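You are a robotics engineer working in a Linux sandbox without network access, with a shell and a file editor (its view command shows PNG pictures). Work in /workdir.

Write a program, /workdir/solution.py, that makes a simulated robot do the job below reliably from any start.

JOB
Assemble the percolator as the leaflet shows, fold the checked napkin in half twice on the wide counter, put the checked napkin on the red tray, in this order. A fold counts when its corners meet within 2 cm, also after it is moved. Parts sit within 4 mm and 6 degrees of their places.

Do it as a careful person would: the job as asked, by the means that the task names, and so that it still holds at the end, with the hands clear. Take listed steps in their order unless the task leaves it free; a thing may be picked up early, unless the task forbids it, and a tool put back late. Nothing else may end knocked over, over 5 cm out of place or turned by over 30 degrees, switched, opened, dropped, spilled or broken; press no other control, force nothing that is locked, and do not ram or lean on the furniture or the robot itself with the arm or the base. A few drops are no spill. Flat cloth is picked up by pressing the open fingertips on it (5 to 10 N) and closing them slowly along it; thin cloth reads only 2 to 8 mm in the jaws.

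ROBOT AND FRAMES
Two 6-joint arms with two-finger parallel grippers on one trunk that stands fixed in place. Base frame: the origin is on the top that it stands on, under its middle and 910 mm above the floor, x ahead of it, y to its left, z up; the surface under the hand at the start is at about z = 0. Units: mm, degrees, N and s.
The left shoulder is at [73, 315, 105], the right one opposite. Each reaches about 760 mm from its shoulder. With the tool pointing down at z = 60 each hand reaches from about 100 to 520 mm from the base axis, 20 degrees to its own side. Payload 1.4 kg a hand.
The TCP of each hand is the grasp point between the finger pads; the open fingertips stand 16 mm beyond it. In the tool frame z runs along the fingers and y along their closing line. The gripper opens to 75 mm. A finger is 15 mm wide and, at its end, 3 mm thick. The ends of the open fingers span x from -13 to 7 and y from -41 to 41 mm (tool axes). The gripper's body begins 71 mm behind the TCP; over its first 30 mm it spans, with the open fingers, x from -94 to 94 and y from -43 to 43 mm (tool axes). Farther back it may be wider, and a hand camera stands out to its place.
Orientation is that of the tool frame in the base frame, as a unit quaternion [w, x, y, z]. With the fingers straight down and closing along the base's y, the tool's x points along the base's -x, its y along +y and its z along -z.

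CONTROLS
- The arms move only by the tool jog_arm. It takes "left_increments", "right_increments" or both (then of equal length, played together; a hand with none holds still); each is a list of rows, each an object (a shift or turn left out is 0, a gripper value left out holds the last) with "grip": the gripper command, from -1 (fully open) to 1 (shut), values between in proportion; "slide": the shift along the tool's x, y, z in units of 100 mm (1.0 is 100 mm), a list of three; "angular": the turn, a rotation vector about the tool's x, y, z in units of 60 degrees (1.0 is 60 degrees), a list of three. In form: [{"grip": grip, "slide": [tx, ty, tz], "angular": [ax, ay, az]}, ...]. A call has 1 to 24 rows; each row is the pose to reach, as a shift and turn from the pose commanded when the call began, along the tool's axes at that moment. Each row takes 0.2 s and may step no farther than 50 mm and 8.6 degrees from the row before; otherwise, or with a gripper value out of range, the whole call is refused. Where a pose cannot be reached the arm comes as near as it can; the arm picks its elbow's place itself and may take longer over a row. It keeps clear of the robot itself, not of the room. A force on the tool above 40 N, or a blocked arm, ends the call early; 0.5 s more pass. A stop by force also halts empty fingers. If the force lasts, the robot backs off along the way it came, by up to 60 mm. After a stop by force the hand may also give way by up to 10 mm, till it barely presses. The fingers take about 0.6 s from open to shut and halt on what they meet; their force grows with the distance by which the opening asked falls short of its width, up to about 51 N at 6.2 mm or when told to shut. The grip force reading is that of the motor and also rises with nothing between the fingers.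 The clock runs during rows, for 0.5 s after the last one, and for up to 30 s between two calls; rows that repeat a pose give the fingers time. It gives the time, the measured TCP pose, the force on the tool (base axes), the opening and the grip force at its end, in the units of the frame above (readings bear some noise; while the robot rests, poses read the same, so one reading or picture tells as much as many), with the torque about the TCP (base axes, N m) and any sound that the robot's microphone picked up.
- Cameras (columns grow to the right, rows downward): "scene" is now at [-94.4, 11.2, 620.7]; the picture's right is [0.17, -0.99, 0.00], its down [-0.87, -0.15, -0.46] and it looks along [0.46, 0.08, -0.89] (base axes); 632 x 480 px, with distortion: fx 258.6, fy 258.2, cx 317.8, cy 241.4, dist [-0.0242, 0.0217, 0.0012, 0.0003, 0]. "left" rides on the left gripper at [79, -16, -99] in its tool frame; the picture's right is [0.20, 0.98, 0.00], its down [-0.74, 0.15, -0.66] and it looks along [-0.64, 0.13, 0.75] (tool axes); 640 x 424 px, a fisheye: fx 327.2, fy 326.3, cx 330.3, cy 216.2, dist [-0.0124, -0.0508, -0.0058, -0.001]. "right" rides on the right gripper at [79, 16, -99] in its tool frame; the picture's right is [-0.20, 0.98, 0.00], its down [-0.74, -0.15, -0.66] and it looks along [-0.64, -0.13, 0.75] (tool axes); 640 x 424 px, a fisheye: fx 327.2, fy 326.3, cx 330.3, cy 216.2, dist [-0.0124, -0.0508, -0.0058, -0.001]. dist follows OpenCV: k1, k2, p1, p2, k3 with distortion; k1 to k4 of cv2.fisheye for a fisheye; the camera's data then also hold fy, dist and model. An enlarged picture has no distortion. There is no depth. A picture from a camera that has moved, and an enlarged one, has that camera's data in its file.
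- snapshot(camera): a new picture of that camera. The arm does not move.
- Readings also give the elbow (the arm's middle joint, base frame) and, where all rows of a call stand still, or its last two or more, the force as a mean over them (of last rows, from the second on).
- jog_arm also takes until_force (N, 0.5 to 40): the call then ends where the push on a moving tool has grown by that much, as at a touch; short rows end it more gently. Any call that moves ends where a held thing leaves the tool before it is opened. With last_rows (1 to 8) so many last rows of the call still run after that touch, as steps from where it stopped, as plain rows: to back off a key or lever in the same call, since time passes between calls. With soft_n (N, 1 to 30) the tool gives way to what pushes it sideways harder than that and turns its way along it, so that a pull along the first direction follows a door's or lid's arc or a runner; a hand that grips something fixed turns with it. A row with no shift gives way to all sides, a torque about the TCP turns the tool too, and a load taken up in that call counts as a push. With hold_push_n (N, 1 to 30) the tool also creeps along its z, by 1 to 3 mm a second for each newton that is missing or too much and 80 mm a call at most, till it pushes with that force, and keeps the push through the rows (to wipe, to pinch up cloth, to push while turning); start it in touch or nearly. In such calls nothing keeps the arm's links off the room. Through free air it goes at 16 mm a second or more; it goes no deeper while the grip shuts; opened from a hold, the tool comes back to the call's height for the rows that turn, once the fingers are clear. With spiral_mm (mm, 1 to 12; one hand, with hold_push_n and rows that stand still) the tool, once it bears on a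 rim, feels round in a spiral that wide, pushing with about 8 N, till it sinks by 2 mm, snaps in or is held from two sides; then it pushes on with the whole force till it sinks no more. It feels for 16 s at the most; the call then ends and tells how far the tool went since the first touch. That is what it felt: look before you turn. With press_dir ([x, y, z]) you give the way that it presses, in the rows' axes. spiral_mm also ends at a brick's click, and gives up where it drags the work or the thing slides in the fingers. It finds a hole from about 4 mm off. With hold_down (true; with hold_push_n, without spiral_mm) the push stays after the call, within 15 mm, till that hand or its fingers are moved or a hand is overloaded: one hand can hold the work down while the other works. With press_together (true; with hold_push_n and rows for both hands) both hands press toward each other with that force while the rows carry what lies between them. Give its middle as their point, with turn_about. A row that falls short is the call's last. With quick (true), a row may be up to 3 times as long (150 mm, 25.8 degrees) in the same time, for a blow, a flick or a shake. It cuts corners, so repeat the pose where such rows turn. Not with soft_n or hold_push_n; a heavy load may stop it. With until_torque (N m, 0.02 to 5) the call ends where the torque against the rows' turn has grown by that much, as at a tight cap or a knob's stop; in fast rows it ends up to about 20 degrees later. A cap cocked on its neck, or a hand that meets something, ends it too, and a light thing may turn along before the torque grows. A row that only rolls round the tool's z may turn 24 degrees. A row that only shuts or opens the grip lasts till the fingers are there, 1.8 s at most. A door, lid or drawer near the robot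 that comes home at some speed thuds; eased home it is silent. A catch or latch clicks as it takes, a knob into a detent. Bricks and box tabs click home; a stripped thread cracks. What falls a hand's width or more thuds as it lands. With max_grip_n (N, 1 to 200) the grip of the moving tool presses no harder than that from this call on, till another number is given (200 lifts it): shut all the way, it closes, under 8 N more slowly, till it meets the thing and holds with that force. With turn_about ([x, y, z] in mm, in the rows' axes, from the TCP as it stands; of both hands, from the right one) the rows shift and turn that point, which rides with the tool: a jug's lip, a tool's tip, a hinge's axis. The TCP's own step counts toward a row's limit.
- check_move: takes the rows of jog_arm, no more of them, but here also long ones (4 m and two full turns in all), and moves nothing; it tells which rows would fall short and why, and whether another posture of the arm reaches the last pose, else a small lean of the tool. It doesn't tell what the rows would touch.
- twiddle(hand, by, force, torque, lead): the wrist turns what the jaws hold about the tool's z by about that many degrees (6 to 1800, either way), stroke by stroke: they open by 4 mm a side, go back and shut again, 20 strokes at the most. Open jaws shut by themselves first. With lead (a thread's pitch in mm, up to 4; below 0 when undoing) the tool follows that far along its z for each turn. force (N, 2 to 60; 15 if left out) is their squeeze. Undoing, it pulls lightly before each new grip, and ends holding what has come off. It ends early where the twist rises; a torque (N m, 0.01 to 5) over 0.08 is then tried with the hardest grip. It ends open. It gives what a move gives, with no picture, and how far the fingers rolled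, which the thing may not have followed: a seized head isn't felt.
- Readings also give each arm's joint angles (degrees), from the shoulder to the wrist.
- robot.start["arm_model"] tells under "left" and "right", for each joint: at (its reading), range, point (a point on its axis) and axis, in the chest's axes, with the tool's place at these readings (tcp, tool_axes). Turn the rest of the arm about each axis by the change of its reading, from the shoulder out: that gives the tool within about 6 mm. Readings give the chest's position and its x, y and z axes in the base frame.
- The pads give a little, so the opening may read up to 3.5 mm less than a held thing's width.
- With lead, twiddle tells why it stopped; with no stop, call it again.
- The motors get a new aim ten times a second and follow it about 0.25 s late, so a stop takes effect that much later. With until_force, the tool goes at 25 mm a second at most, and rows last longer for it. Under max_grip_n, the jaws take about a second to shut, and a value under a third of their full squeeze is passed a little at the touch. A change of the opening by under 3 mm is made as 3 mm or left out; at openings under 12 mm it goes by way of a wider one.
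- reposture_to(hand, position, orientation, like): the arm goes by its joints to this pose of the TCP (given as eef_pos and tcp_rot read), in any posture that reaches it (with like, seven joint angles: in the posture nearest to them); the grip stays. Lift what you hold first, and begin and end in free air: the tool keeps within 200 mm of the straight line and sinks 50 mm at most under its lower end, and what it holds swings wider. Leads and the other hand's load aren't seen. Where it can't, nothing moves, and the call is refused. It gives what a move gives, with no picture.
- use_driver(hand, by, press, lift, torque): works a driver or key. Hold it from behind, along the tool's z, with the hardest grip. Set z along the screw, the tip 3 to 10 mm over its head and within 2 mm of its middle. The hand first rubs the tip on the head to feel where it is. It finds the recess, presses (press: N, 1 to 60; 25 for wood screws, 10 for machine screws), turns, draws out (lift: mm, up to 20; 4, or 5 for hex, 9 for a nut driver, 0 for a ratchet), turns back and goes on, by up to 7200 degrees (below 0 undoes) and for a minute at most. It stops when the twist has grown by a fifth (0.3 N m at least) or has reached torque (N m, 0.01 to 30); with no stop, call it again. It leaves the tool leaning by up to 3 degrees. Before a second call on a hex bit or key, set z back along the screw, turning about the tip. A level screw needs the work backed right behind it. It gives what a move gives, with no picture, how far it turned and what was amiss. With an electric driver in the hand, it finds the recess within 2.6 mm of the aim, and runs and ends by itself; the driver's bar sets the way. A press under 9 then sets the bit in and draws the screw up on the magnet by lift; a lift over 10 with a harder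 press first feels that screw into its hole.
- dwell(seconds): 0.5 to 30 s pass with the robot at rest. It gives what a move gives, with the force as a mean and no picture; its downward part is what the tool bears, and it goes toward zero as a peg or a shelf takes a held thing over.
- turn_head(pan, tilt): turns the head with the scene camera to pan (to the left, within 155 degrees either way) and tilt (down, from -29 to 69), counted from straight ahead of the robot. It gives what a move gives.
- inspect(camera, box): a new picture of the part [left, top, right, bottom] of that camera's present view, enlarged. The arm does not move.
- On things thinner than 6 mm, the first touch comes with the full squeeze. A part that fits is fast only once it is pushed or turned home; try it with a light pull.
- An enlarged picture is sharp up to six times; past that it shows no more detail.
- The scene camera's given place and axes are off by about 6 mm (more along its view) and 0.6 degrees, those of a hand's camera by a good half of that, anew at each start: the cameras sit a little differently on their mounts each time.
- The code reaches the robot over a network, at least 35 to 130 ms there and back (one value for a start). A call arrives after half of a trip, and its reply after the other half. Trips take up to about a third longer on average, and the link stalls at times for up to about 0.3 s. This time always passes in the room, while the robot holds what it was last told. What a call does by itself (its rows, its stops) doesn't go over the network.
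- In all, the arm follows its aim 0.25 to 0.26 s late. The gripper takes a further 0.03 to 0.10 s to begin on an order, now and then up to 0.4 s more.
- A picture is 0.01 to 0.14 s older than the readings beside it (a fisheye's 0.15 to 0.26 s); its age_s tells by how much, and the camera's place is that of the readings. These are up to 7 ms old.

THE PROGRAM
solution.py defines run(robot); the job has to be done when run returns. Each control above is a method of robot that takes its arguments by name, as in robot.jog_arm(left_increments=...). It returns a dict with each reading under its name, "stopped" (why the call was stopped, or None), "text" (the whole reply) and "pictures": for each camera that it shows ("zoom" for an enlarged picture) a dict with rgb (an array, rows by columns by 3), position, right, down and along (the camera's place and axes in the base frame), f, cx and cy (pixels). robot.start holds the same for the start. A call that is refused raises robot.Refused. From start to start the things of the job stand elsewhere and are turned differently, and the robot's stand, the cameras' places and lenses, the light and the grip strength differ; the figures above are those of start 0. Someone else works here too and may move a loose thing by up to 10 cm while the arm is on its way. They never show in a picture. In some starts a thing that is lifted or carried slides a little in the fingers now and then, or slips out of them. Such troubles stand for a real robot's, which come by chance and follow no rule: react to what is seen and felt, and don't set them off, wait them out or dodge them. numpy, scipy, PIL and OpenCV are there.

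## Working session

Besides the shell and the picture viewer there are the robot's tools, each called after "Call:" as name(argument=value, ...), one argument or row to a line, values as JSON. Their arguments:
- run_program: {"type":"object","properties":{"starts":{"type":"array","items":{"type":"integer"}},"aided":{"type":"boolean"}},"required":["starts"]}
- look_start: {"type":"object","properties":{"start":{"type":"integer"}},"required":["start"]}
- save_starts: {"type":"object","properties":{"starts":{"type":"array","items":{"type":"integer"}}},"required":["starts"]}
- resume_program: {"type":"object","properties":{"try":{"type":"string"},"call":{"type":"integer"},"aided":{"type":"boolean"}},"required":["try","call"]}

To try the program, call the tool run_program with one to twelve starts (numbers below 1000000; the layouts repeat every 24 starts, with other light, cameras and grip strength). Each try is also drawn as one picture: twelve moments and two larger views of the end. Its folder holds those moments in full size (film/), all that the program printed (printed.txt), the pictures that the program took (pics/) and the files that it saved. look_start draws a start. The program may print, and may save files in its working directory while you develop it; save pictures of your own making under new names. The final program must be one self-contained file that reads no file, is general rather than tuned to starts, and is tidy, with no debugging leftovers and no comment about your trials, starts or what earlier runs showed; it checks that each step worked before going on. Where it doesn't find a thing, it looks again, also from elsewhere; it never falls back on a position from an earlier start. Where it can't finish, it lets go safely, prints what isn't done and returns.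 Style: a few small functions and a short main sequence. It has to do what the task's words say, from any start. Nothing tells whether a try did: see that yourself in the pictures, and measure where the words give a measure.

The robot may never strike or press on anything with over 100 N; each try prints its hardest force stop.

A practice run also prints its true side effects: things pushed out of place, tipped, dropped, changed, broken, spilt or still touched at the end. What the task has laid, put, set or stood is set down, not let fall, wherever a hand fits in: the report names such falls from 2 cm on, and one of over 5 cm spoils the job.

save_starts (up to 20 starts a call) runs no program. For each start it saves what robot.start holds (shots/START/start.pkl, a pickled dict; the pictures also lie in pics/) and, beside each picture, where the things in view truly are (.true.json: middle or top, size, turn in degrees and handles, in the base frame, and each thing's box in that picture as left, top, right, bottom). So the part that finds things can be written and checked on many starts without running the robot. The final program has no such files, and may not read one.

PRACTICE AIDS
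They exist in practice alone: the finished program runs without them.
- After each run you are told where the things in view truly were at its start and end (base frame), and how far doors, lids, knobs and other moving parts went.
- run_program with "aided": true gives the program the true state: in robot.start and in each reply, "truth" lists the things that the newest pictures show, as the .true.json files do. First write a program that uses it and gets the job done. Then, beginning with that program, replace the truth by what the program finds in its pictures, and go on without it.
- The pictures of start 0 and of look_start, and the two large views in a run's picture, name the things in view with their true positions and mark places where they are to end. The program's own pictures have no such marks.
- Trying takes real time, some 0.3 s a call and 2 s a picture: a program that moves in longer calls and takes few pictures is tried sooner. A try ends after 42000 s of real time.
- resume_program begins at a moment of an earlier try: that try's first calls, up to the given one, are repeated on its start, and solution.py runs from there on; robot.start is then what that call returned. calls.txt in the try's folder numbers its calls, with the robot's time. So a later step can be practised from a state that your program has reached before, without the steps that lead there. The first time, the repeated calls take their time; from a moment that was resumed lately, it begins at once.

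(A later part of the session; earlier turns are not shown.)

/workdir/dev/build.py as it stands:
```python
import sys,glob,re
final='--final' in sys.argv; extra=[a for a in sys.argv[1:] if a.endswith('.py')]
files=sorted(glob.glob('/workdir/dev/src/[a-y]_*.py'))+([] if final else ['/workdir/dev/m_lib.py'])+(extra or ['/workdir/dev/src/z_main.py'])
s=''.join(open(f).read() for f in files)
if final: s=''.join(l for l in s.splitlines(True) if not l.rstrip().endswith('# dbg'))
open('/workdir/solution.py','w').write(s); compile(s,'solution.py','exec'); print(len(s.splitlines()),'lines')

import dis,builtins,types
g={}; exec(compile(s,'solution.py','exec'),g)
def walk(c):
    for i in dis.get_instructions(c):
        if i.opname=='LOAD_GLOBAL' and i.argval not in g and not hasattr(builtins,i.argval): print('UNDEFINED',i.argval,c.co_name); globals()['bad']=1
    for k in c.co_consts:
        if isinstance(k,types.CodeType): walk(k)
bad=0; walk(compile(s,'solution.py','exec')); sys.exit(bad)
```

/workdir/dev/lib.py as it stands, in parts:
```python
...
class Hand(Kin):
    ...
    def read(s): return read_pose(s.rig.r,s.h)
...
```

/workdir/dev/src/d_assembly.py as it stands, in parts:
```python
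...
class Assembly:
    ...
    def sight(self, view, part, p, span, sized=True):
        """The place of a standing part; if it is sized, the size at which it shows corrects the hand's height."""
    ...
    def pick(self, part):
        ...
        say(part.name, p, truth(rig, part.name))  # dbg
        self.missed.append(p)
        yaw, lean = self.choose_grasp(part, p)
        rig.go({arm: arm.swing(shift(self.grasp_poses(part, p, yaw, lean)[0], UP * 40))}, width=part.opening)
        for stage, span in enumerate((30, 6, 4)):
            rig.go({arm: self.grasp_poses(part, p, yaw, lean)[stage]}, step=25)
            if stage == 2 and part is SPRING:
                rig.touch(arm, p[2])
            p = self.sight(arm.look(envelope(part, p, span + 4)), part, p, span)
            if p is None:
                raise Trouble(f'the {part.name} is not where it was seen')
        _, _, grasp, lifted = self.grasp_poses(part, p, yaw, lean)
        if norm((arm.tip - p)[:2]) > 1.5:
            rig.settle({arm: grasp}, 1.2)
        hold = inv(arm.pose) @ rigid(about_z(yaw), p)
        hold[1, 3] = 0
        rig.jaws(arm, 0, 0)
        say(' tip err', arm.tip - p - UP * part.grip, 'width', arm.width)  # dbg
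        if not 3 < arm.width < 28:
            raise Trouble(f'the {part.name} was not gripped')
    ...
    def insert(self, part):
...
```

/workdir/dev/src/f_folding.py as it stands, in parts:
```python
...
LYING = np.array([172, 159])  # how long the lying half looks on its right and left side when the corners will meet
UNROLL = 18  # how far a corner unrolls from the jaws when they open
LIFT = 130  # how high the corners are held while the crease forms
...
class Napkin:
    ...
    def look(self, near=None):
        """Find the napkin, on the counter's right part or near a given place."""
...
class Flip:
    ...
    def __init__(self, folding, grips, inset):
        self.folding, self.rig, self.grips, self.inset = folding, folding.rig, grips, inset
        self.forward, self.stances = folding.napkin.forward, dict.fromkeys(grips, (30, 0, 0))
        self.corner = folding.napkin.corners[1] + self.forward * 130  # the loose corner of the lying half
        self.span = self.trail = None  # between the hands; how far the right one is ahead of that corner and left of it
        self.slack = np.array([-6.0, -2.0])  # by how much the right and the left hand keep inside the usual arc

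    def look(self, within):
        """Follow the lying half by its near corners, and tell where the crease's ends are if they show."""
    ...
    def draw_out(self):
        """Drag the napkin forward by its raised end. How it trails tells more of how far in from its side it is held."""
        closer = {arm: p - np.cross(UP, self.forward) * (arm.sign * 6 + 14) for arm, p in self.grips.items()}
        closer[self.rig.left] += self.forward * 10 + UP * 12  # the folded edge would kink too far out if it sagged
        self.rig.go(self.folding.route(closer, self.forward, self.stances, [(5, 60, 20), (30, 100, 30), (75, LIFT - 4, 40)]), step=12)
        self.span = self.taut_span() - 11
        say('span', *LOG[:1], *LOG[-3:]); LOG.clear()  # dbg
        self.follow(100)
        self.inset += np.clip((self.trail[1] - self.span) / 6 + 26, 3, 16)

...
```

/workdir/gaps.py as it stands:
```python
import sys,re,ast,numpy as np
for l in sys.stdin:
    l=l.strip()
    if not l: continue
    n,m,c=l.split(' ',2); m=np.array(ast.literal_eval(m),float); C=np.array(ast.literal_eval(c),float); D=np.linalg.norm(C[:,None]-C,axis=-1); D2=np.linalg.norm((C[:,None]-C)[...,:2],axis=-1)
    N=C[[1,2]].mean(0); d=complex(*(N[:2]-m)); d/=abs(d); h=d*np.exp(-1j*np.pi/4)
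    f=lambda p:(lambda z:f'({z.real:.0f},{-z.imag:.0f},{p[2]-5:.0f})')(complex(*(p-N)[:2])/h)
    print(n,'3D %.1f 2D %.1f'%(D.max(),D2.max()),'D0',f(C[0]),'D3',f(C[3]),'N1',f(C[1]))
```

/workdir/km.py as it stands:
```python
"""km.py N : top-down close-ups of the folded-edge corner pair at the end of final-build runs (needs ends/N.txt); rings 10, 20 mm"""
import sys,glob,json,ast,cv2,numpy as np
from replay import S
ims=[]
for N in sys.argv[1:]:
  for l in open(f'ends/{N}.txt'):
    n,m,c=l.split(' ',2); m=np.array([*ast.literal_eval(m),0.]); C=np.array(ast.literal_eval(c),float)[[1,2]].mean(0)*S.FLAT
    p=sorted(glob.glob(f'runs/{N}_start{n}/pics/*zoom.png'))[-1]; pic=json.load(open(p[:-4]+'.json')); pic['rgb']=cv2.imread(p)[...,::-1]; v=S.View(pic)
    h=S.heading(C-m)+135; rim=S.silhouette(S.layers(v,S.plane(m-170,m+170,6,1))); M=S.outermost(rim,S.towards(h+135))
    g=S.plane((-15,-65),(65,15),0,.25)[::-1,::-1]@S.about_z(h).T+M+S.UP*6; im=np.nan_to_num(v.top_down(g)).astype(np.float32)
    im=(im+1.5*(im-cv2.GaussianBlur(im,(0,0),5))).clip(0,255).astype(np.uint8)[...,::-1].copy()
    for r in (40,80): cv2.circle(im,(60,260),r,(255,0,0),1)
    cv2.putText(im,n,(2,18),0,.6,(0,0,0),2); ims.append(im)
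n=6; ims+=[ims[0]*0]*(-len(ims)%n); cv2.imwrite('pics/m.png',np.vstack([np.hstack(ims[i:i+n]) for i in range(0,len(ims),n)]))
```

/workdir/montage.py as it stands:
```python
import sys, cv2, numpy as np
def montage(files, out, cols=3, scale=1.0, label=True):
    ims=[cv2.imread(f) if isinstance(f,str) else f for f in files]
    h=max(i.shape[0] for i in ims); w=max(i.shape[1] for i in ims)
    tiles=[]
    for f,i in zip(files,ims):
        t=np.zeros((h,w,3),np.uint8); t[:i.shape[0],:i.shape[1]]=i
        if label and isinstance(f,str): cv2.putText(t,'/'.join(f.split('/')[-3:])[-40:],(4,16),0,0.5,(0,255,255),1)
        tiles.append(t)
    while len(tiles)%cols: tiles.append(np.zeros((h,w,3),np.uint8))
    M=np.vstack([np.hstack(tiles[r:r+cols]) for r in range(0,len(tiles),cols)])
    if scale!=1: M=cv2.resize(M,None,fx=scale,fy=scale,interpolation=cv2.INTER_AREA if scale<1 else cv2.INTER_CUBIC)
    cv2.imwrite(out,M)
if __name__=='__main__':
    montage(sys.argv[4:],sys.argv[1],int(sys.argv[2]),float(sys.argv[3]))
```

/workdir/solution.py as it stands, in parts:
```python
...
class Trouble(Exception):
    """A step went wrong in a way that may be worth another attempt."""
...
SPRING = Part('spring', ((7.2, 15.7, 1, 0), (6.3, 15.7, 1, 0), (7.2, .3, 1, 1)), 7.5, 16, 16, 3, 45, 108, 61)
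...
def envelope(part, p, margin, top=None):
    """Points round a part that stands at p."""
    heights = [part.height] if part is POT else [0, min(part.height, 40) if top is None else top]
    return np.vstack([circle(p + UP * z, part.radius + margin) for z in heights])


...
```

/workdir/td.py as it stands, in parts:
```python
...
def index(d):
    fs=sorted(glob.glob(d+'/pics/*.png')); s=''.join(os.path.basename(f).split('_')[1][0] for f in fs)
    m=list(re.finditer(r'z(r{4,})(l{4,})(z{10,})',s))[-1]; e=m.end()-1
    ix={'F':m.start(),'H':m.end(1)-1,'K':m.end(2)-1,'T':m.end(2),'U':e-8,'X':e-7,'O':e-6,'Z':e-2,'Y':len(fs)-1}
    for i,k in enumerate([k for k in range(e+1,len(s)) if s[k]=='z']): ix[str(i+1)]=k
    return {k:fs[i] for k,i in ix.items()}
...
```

View /workdir/pics/m.png

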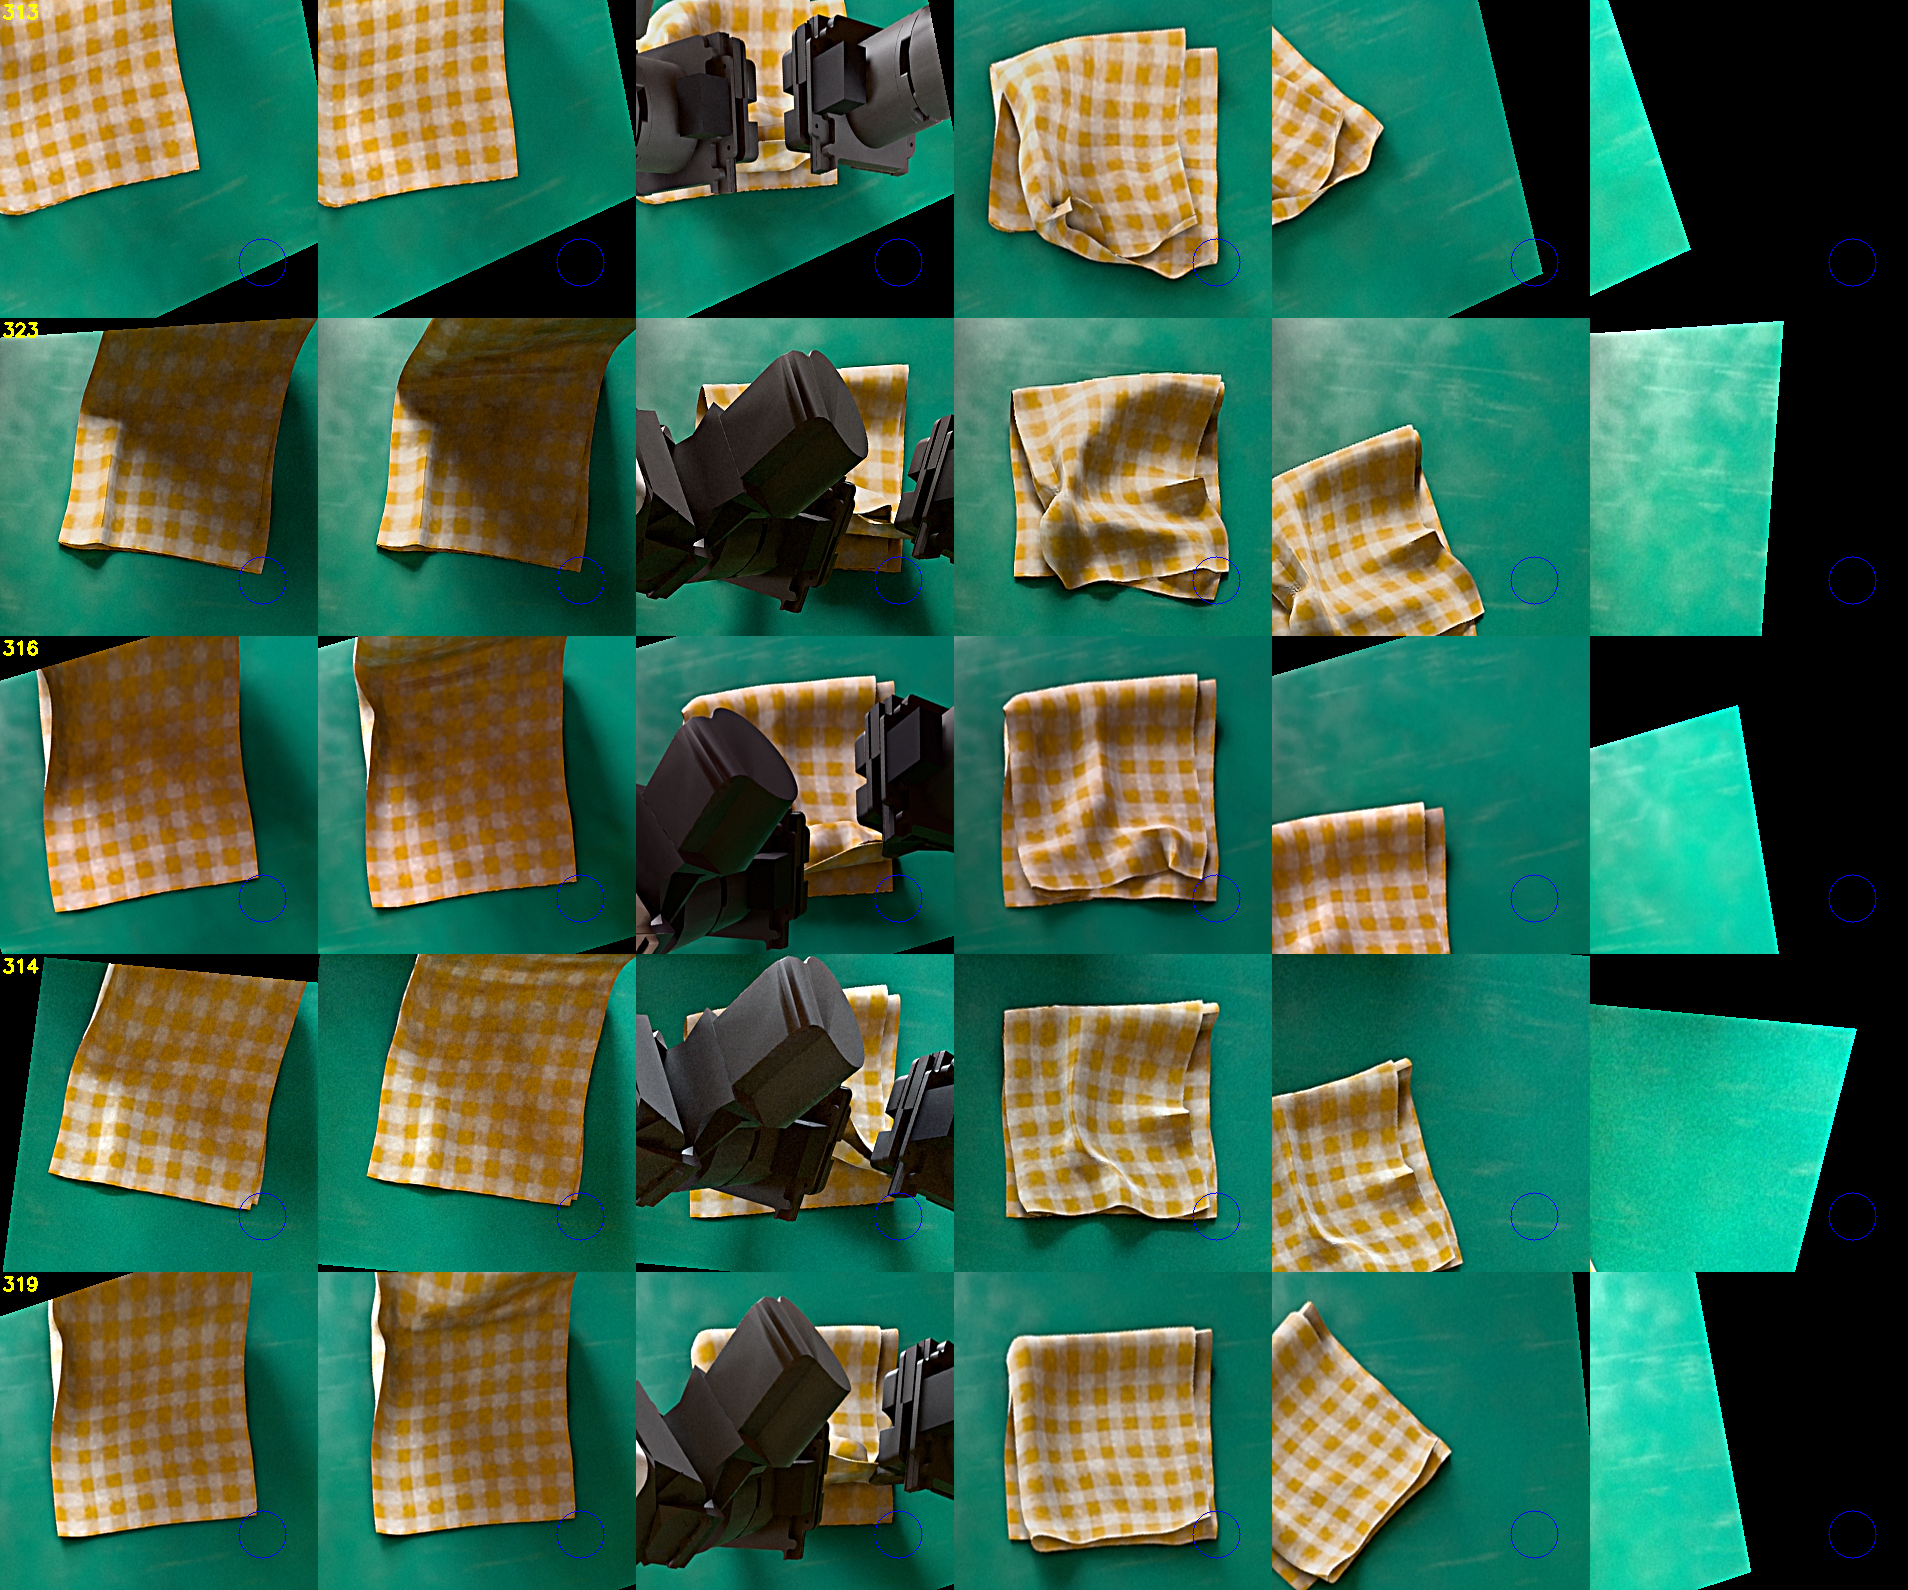

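```bash
cd /workdir; cat > cl.py <<'E'
import sys
from td import *
for d in sys.argv[1:]:
    ix=index(d); print(d,{k:os.path.basename(v)[:3] for k,v in ix.items() if k in 'TUXOZ'}); print(open(d+'/printed.txt').read()[:400])
    L=[l for l in open(d+'/calls.txt') if l[0].isdigit()]; shots=[i for i,l in enumerate(L) if l.split()[3] in('snapshot','inspect')]
    pics=sorted(glob.glob(d+'/pics/*.png')); m=dict(zip(pics[::-1],shots[::-1]))
    for l in L[m[ix['X']]:m[ix['O']]]: print(l.rstrip()[:130])
E
python3 cl.py runs/205_start313 runs/205_start323
```

```text
runs/205_start313 {'T': '464', 'U': '487', 'X': '495', 'O': '503', 'Z': '509'}
Trying again: the napkin is not where it was seen

446 625.1 s inspect
447 627.4 s jog_arm
448 628.6 s jog_arm
449 632.7 s jog_arm
450 634.8 s jog_arm
451 636.0 s jog_arm
452 641.9 s jog_arm
453 645.8 s jog_arm
runs/205_start323 {'T': '372', 'U': '375', 'X': '380', 'O': '402', 'Z': '408'}

337 466.1 s inspect
338 468.0 s jog_arm
339 469.2 s jog_arm
340 473.1 s jog_arm
341 478.1 s jog_arm
342 480.3 s jog_arm
343 481.4 s jog_arm
344 482.2 s jog_arm
345 483.1 s jog_arm
346 483.9 s jog_arm
347 485.2 s jog_arm
348 486.4 s jog_arm
349 487.7 s jog_arm
350 488.9 s jog_arm
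351 490.4 s jog_arm
352 491.6 s jog_arm
353 494.1 s jog_arm
354 495.3 s jog_arm
355 503.5 s jog_arm
356 506.7 s jog_arm
```

```bash
cd /workdir; P=runs/205_start313/pics; ls $P | grep png | awk -F_ '$1>=400 && $1<=510' | tr '\n' ' '; python3 montage.py pics/m.png 6 0.45 $(ls $P/*png | awk -F'pics/' '{n=substr($2,1,3)+0; if(n>=464&&n<=503) print $0}')
```

```text
400_zoom.png 401_zoom.png 402_zoom.png 405_right.png 407_right.png 410_right.png 423_right.png 428_left.png 430_left.png 435_left.png 451_left.png 464_zoom.png 469_zoom.png 477_zoom.png 484_zoom.png 487_zoom.png 495_zoom.png 503_zoom.png 506_zoom.png 507_zoom.png 508_zoom.png 509_zoom.png 510_zoom.png 
```

View /workdir/pics/m.png

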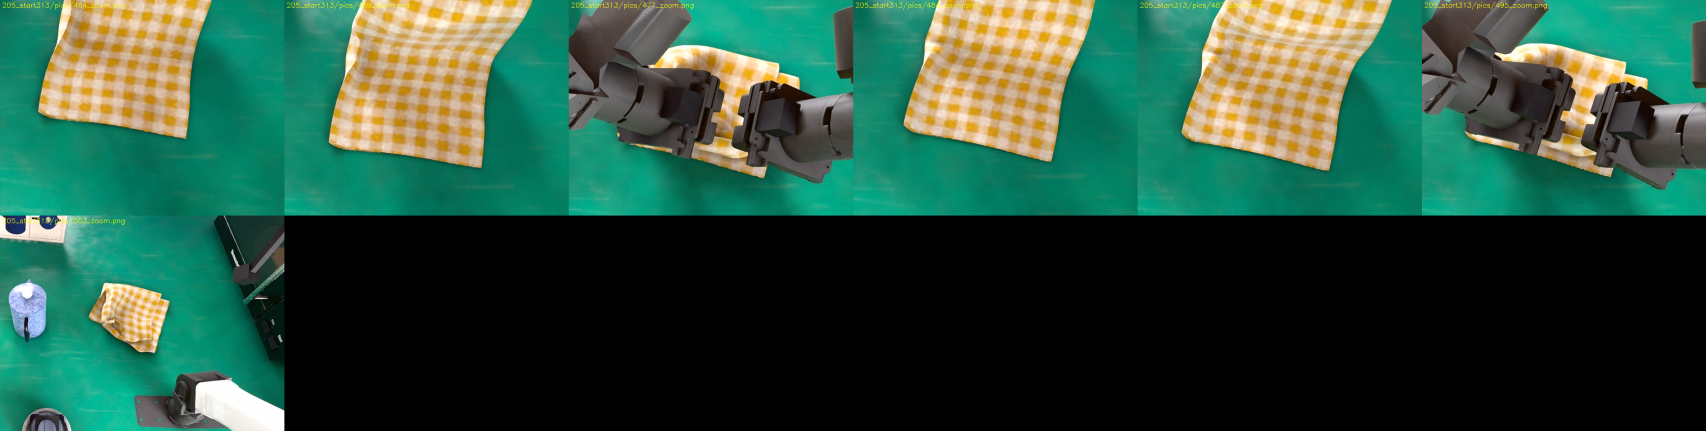

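```bash
cd /workdir; python3 km.py 205; for n in 185 186 198 205; do python3 gaps.py < ends/$n.txt | python3 -c "
import sys,re,numpy as np
A=np.array([[float(x) for x in re.findall(r'-?\d+\.?\d*',l.replace('D0','').replace('D3','').replace('N1','').replace('3D','').replace('2D',''))] for l in sys.stdin]); print($n,'med',np.median(A[:,3:],0),'mean',A[:,3:].mean(0).round(1))"; done
```

```text
186 med [-1.  -3.5  4.5  1.  -1.5 10.  -3.  -2.   0. ] mean [-2.4 -4.7  5.1  2.1 -0.1  8.6 -2.9 -2.2  0. ]
198 med [-3.  -5.5  2.5  2.   0.5  3.  -3.  -2.5  0. ] mean [-3.1 -2.   2.7  3.8  2.6  5.1 -2.8 -2.5  0. ]
205 med [ 5.  4.  3.  9.  4.  2. -3. -3.  0.] mean [ 3.6  2.6  5.4 11.1  3.   5.5 -2.4 -2.5  0. ]bash: ends/185.txt: No such file or directory
Traceback (most recent call last):
  File "<string>", line 3, in <module>
    A=np.array([[float(x) for x in re.findall(r'-?\d+\.?\d*',l.replace('D0','').replace('D3','').replace('N1','').replace('3D','').replace('2D',''))] for l in sys.stdin]); print(185,'med',np.median(A[:,3:],0),'mean',A[:,3:].mean(0).round(1))
                                                                                                                                                                                                      ~^^^^^^
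IndexError: too many indices for array: array is 1-dimensional, but 2 were indexed
```

View /workdir/pics/m.png

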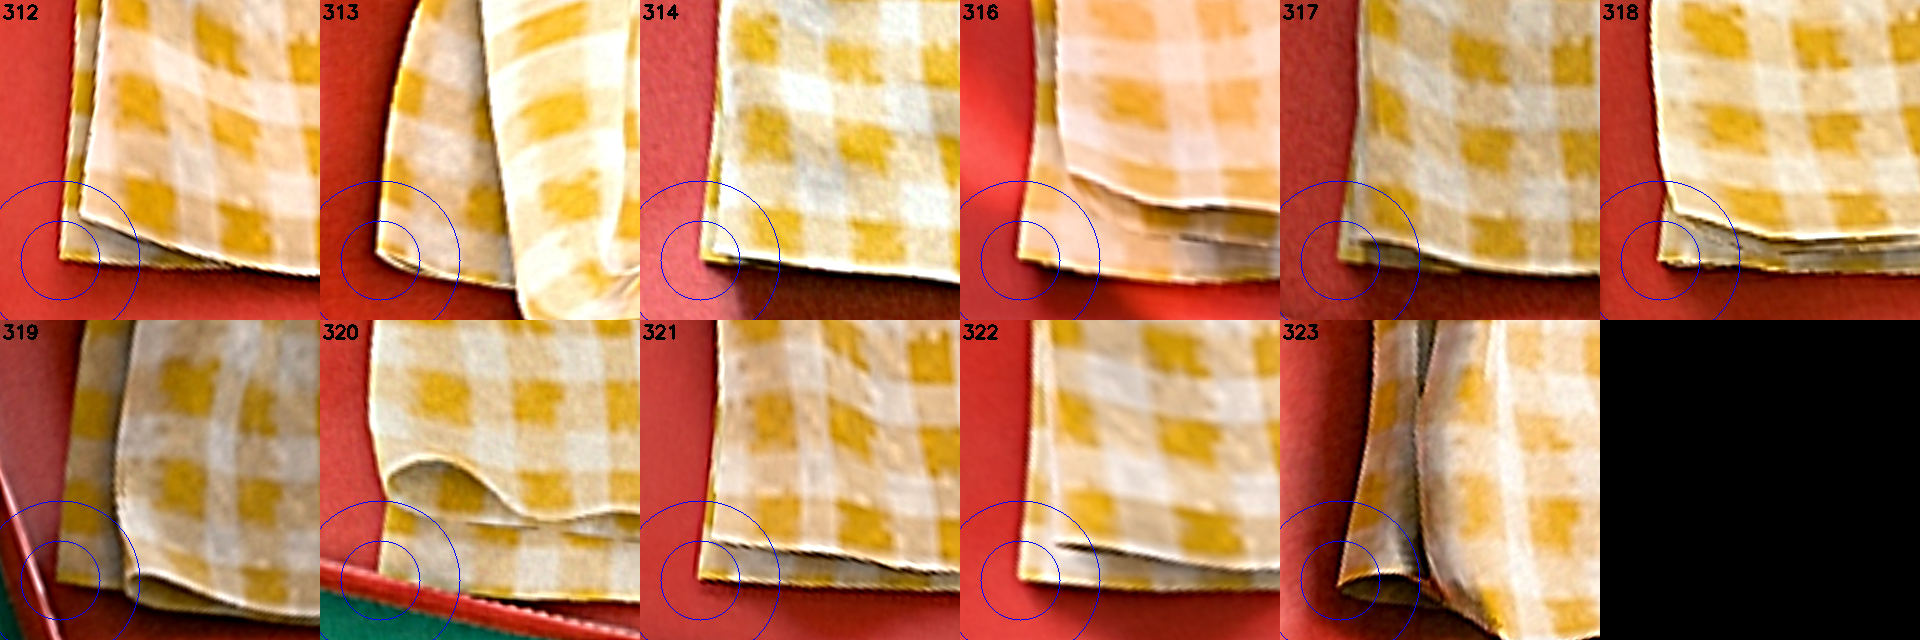

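```bash
cd /workdir; cp -r dev/src dev/src_ctx33_205; python3 - <<'E'
import sys; sys.path.insert(0,'dev'); from ed import sub
sub('d_assembly.py', """            p = self.sight(arm.look(envelope(part, p, span + 4)), part, p, span)
            if p is None:
                raise Trouble(f'the {part.name} is not where it was seen')
""", """            seen = self.sight(arm.look(envelope(part, p, span + 4)), part, p, span)
            if seen is not None:
                p = seen
            elif stage < 2 or part is SPRING or len(self.missed) < 2:  # else the fingers and glare may just be hiding it
                raise Trouble(f'the {part.name} is not standing where it was seen')
""")
sub('f_folding.py', "np.array([-6.0, -2.0])", "np.array([-3.5, -2.5])")
sub('f_folding.py', "UNROLL = 18 ", "UNROLL = 20 ")
sub('f_folding.py', "/ 6 + 26, 3, 16)", "/ 6 + 23.5, 2, 15)")
E
python3 dev/build.py --final; cp solution.py dev/final_206.py; diff dev/final_205.py solution.py; python3 -c "import ast;ast.parse(open('solution.py').read())"
```

```text
1680 lines
692,694c692,696
<             p = self.sight(arm.look(envelope(part, p, span + 4)), part, p, span)
<             if p is None:
<                 raise Trouble(f'the {part.name} is not where it was seen')
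---
>             seen = self.sight(arm.look(envelope(part, p, span + 4)), part, p, span)
>             if seen is not None:
>                 p = seen
>             elif stage < 2 or part is SPRING or len(self.missed) < 2:  # else the fingers and glare may just be hiding it
>                 raise Trouble(f'the {part.name} is not standing where it was seen')
1019c1021
< UNROLL = 18  # how far a corner unrolls from the jaws when they open
---
> UNROLL = 20  # how far a corner unrolls from the jaws when they open
1316c1318
<         self.slack = np.array([-6.0, -2.0])  # by how much the right and the left hand keep inside the usual arc
---
>         self.slack = np.array([-3.5, -2.5])  # by how much the right and the left hand keep inside the usual arc
1373c1375
<         self.inset += np.clip((self.trail[1] - self.span) / 6 + 26, 3, 16)
---
>         self.inset += np.clip((self.trail[1] - self.span) / 6 + 23.5, 2, 15)
```

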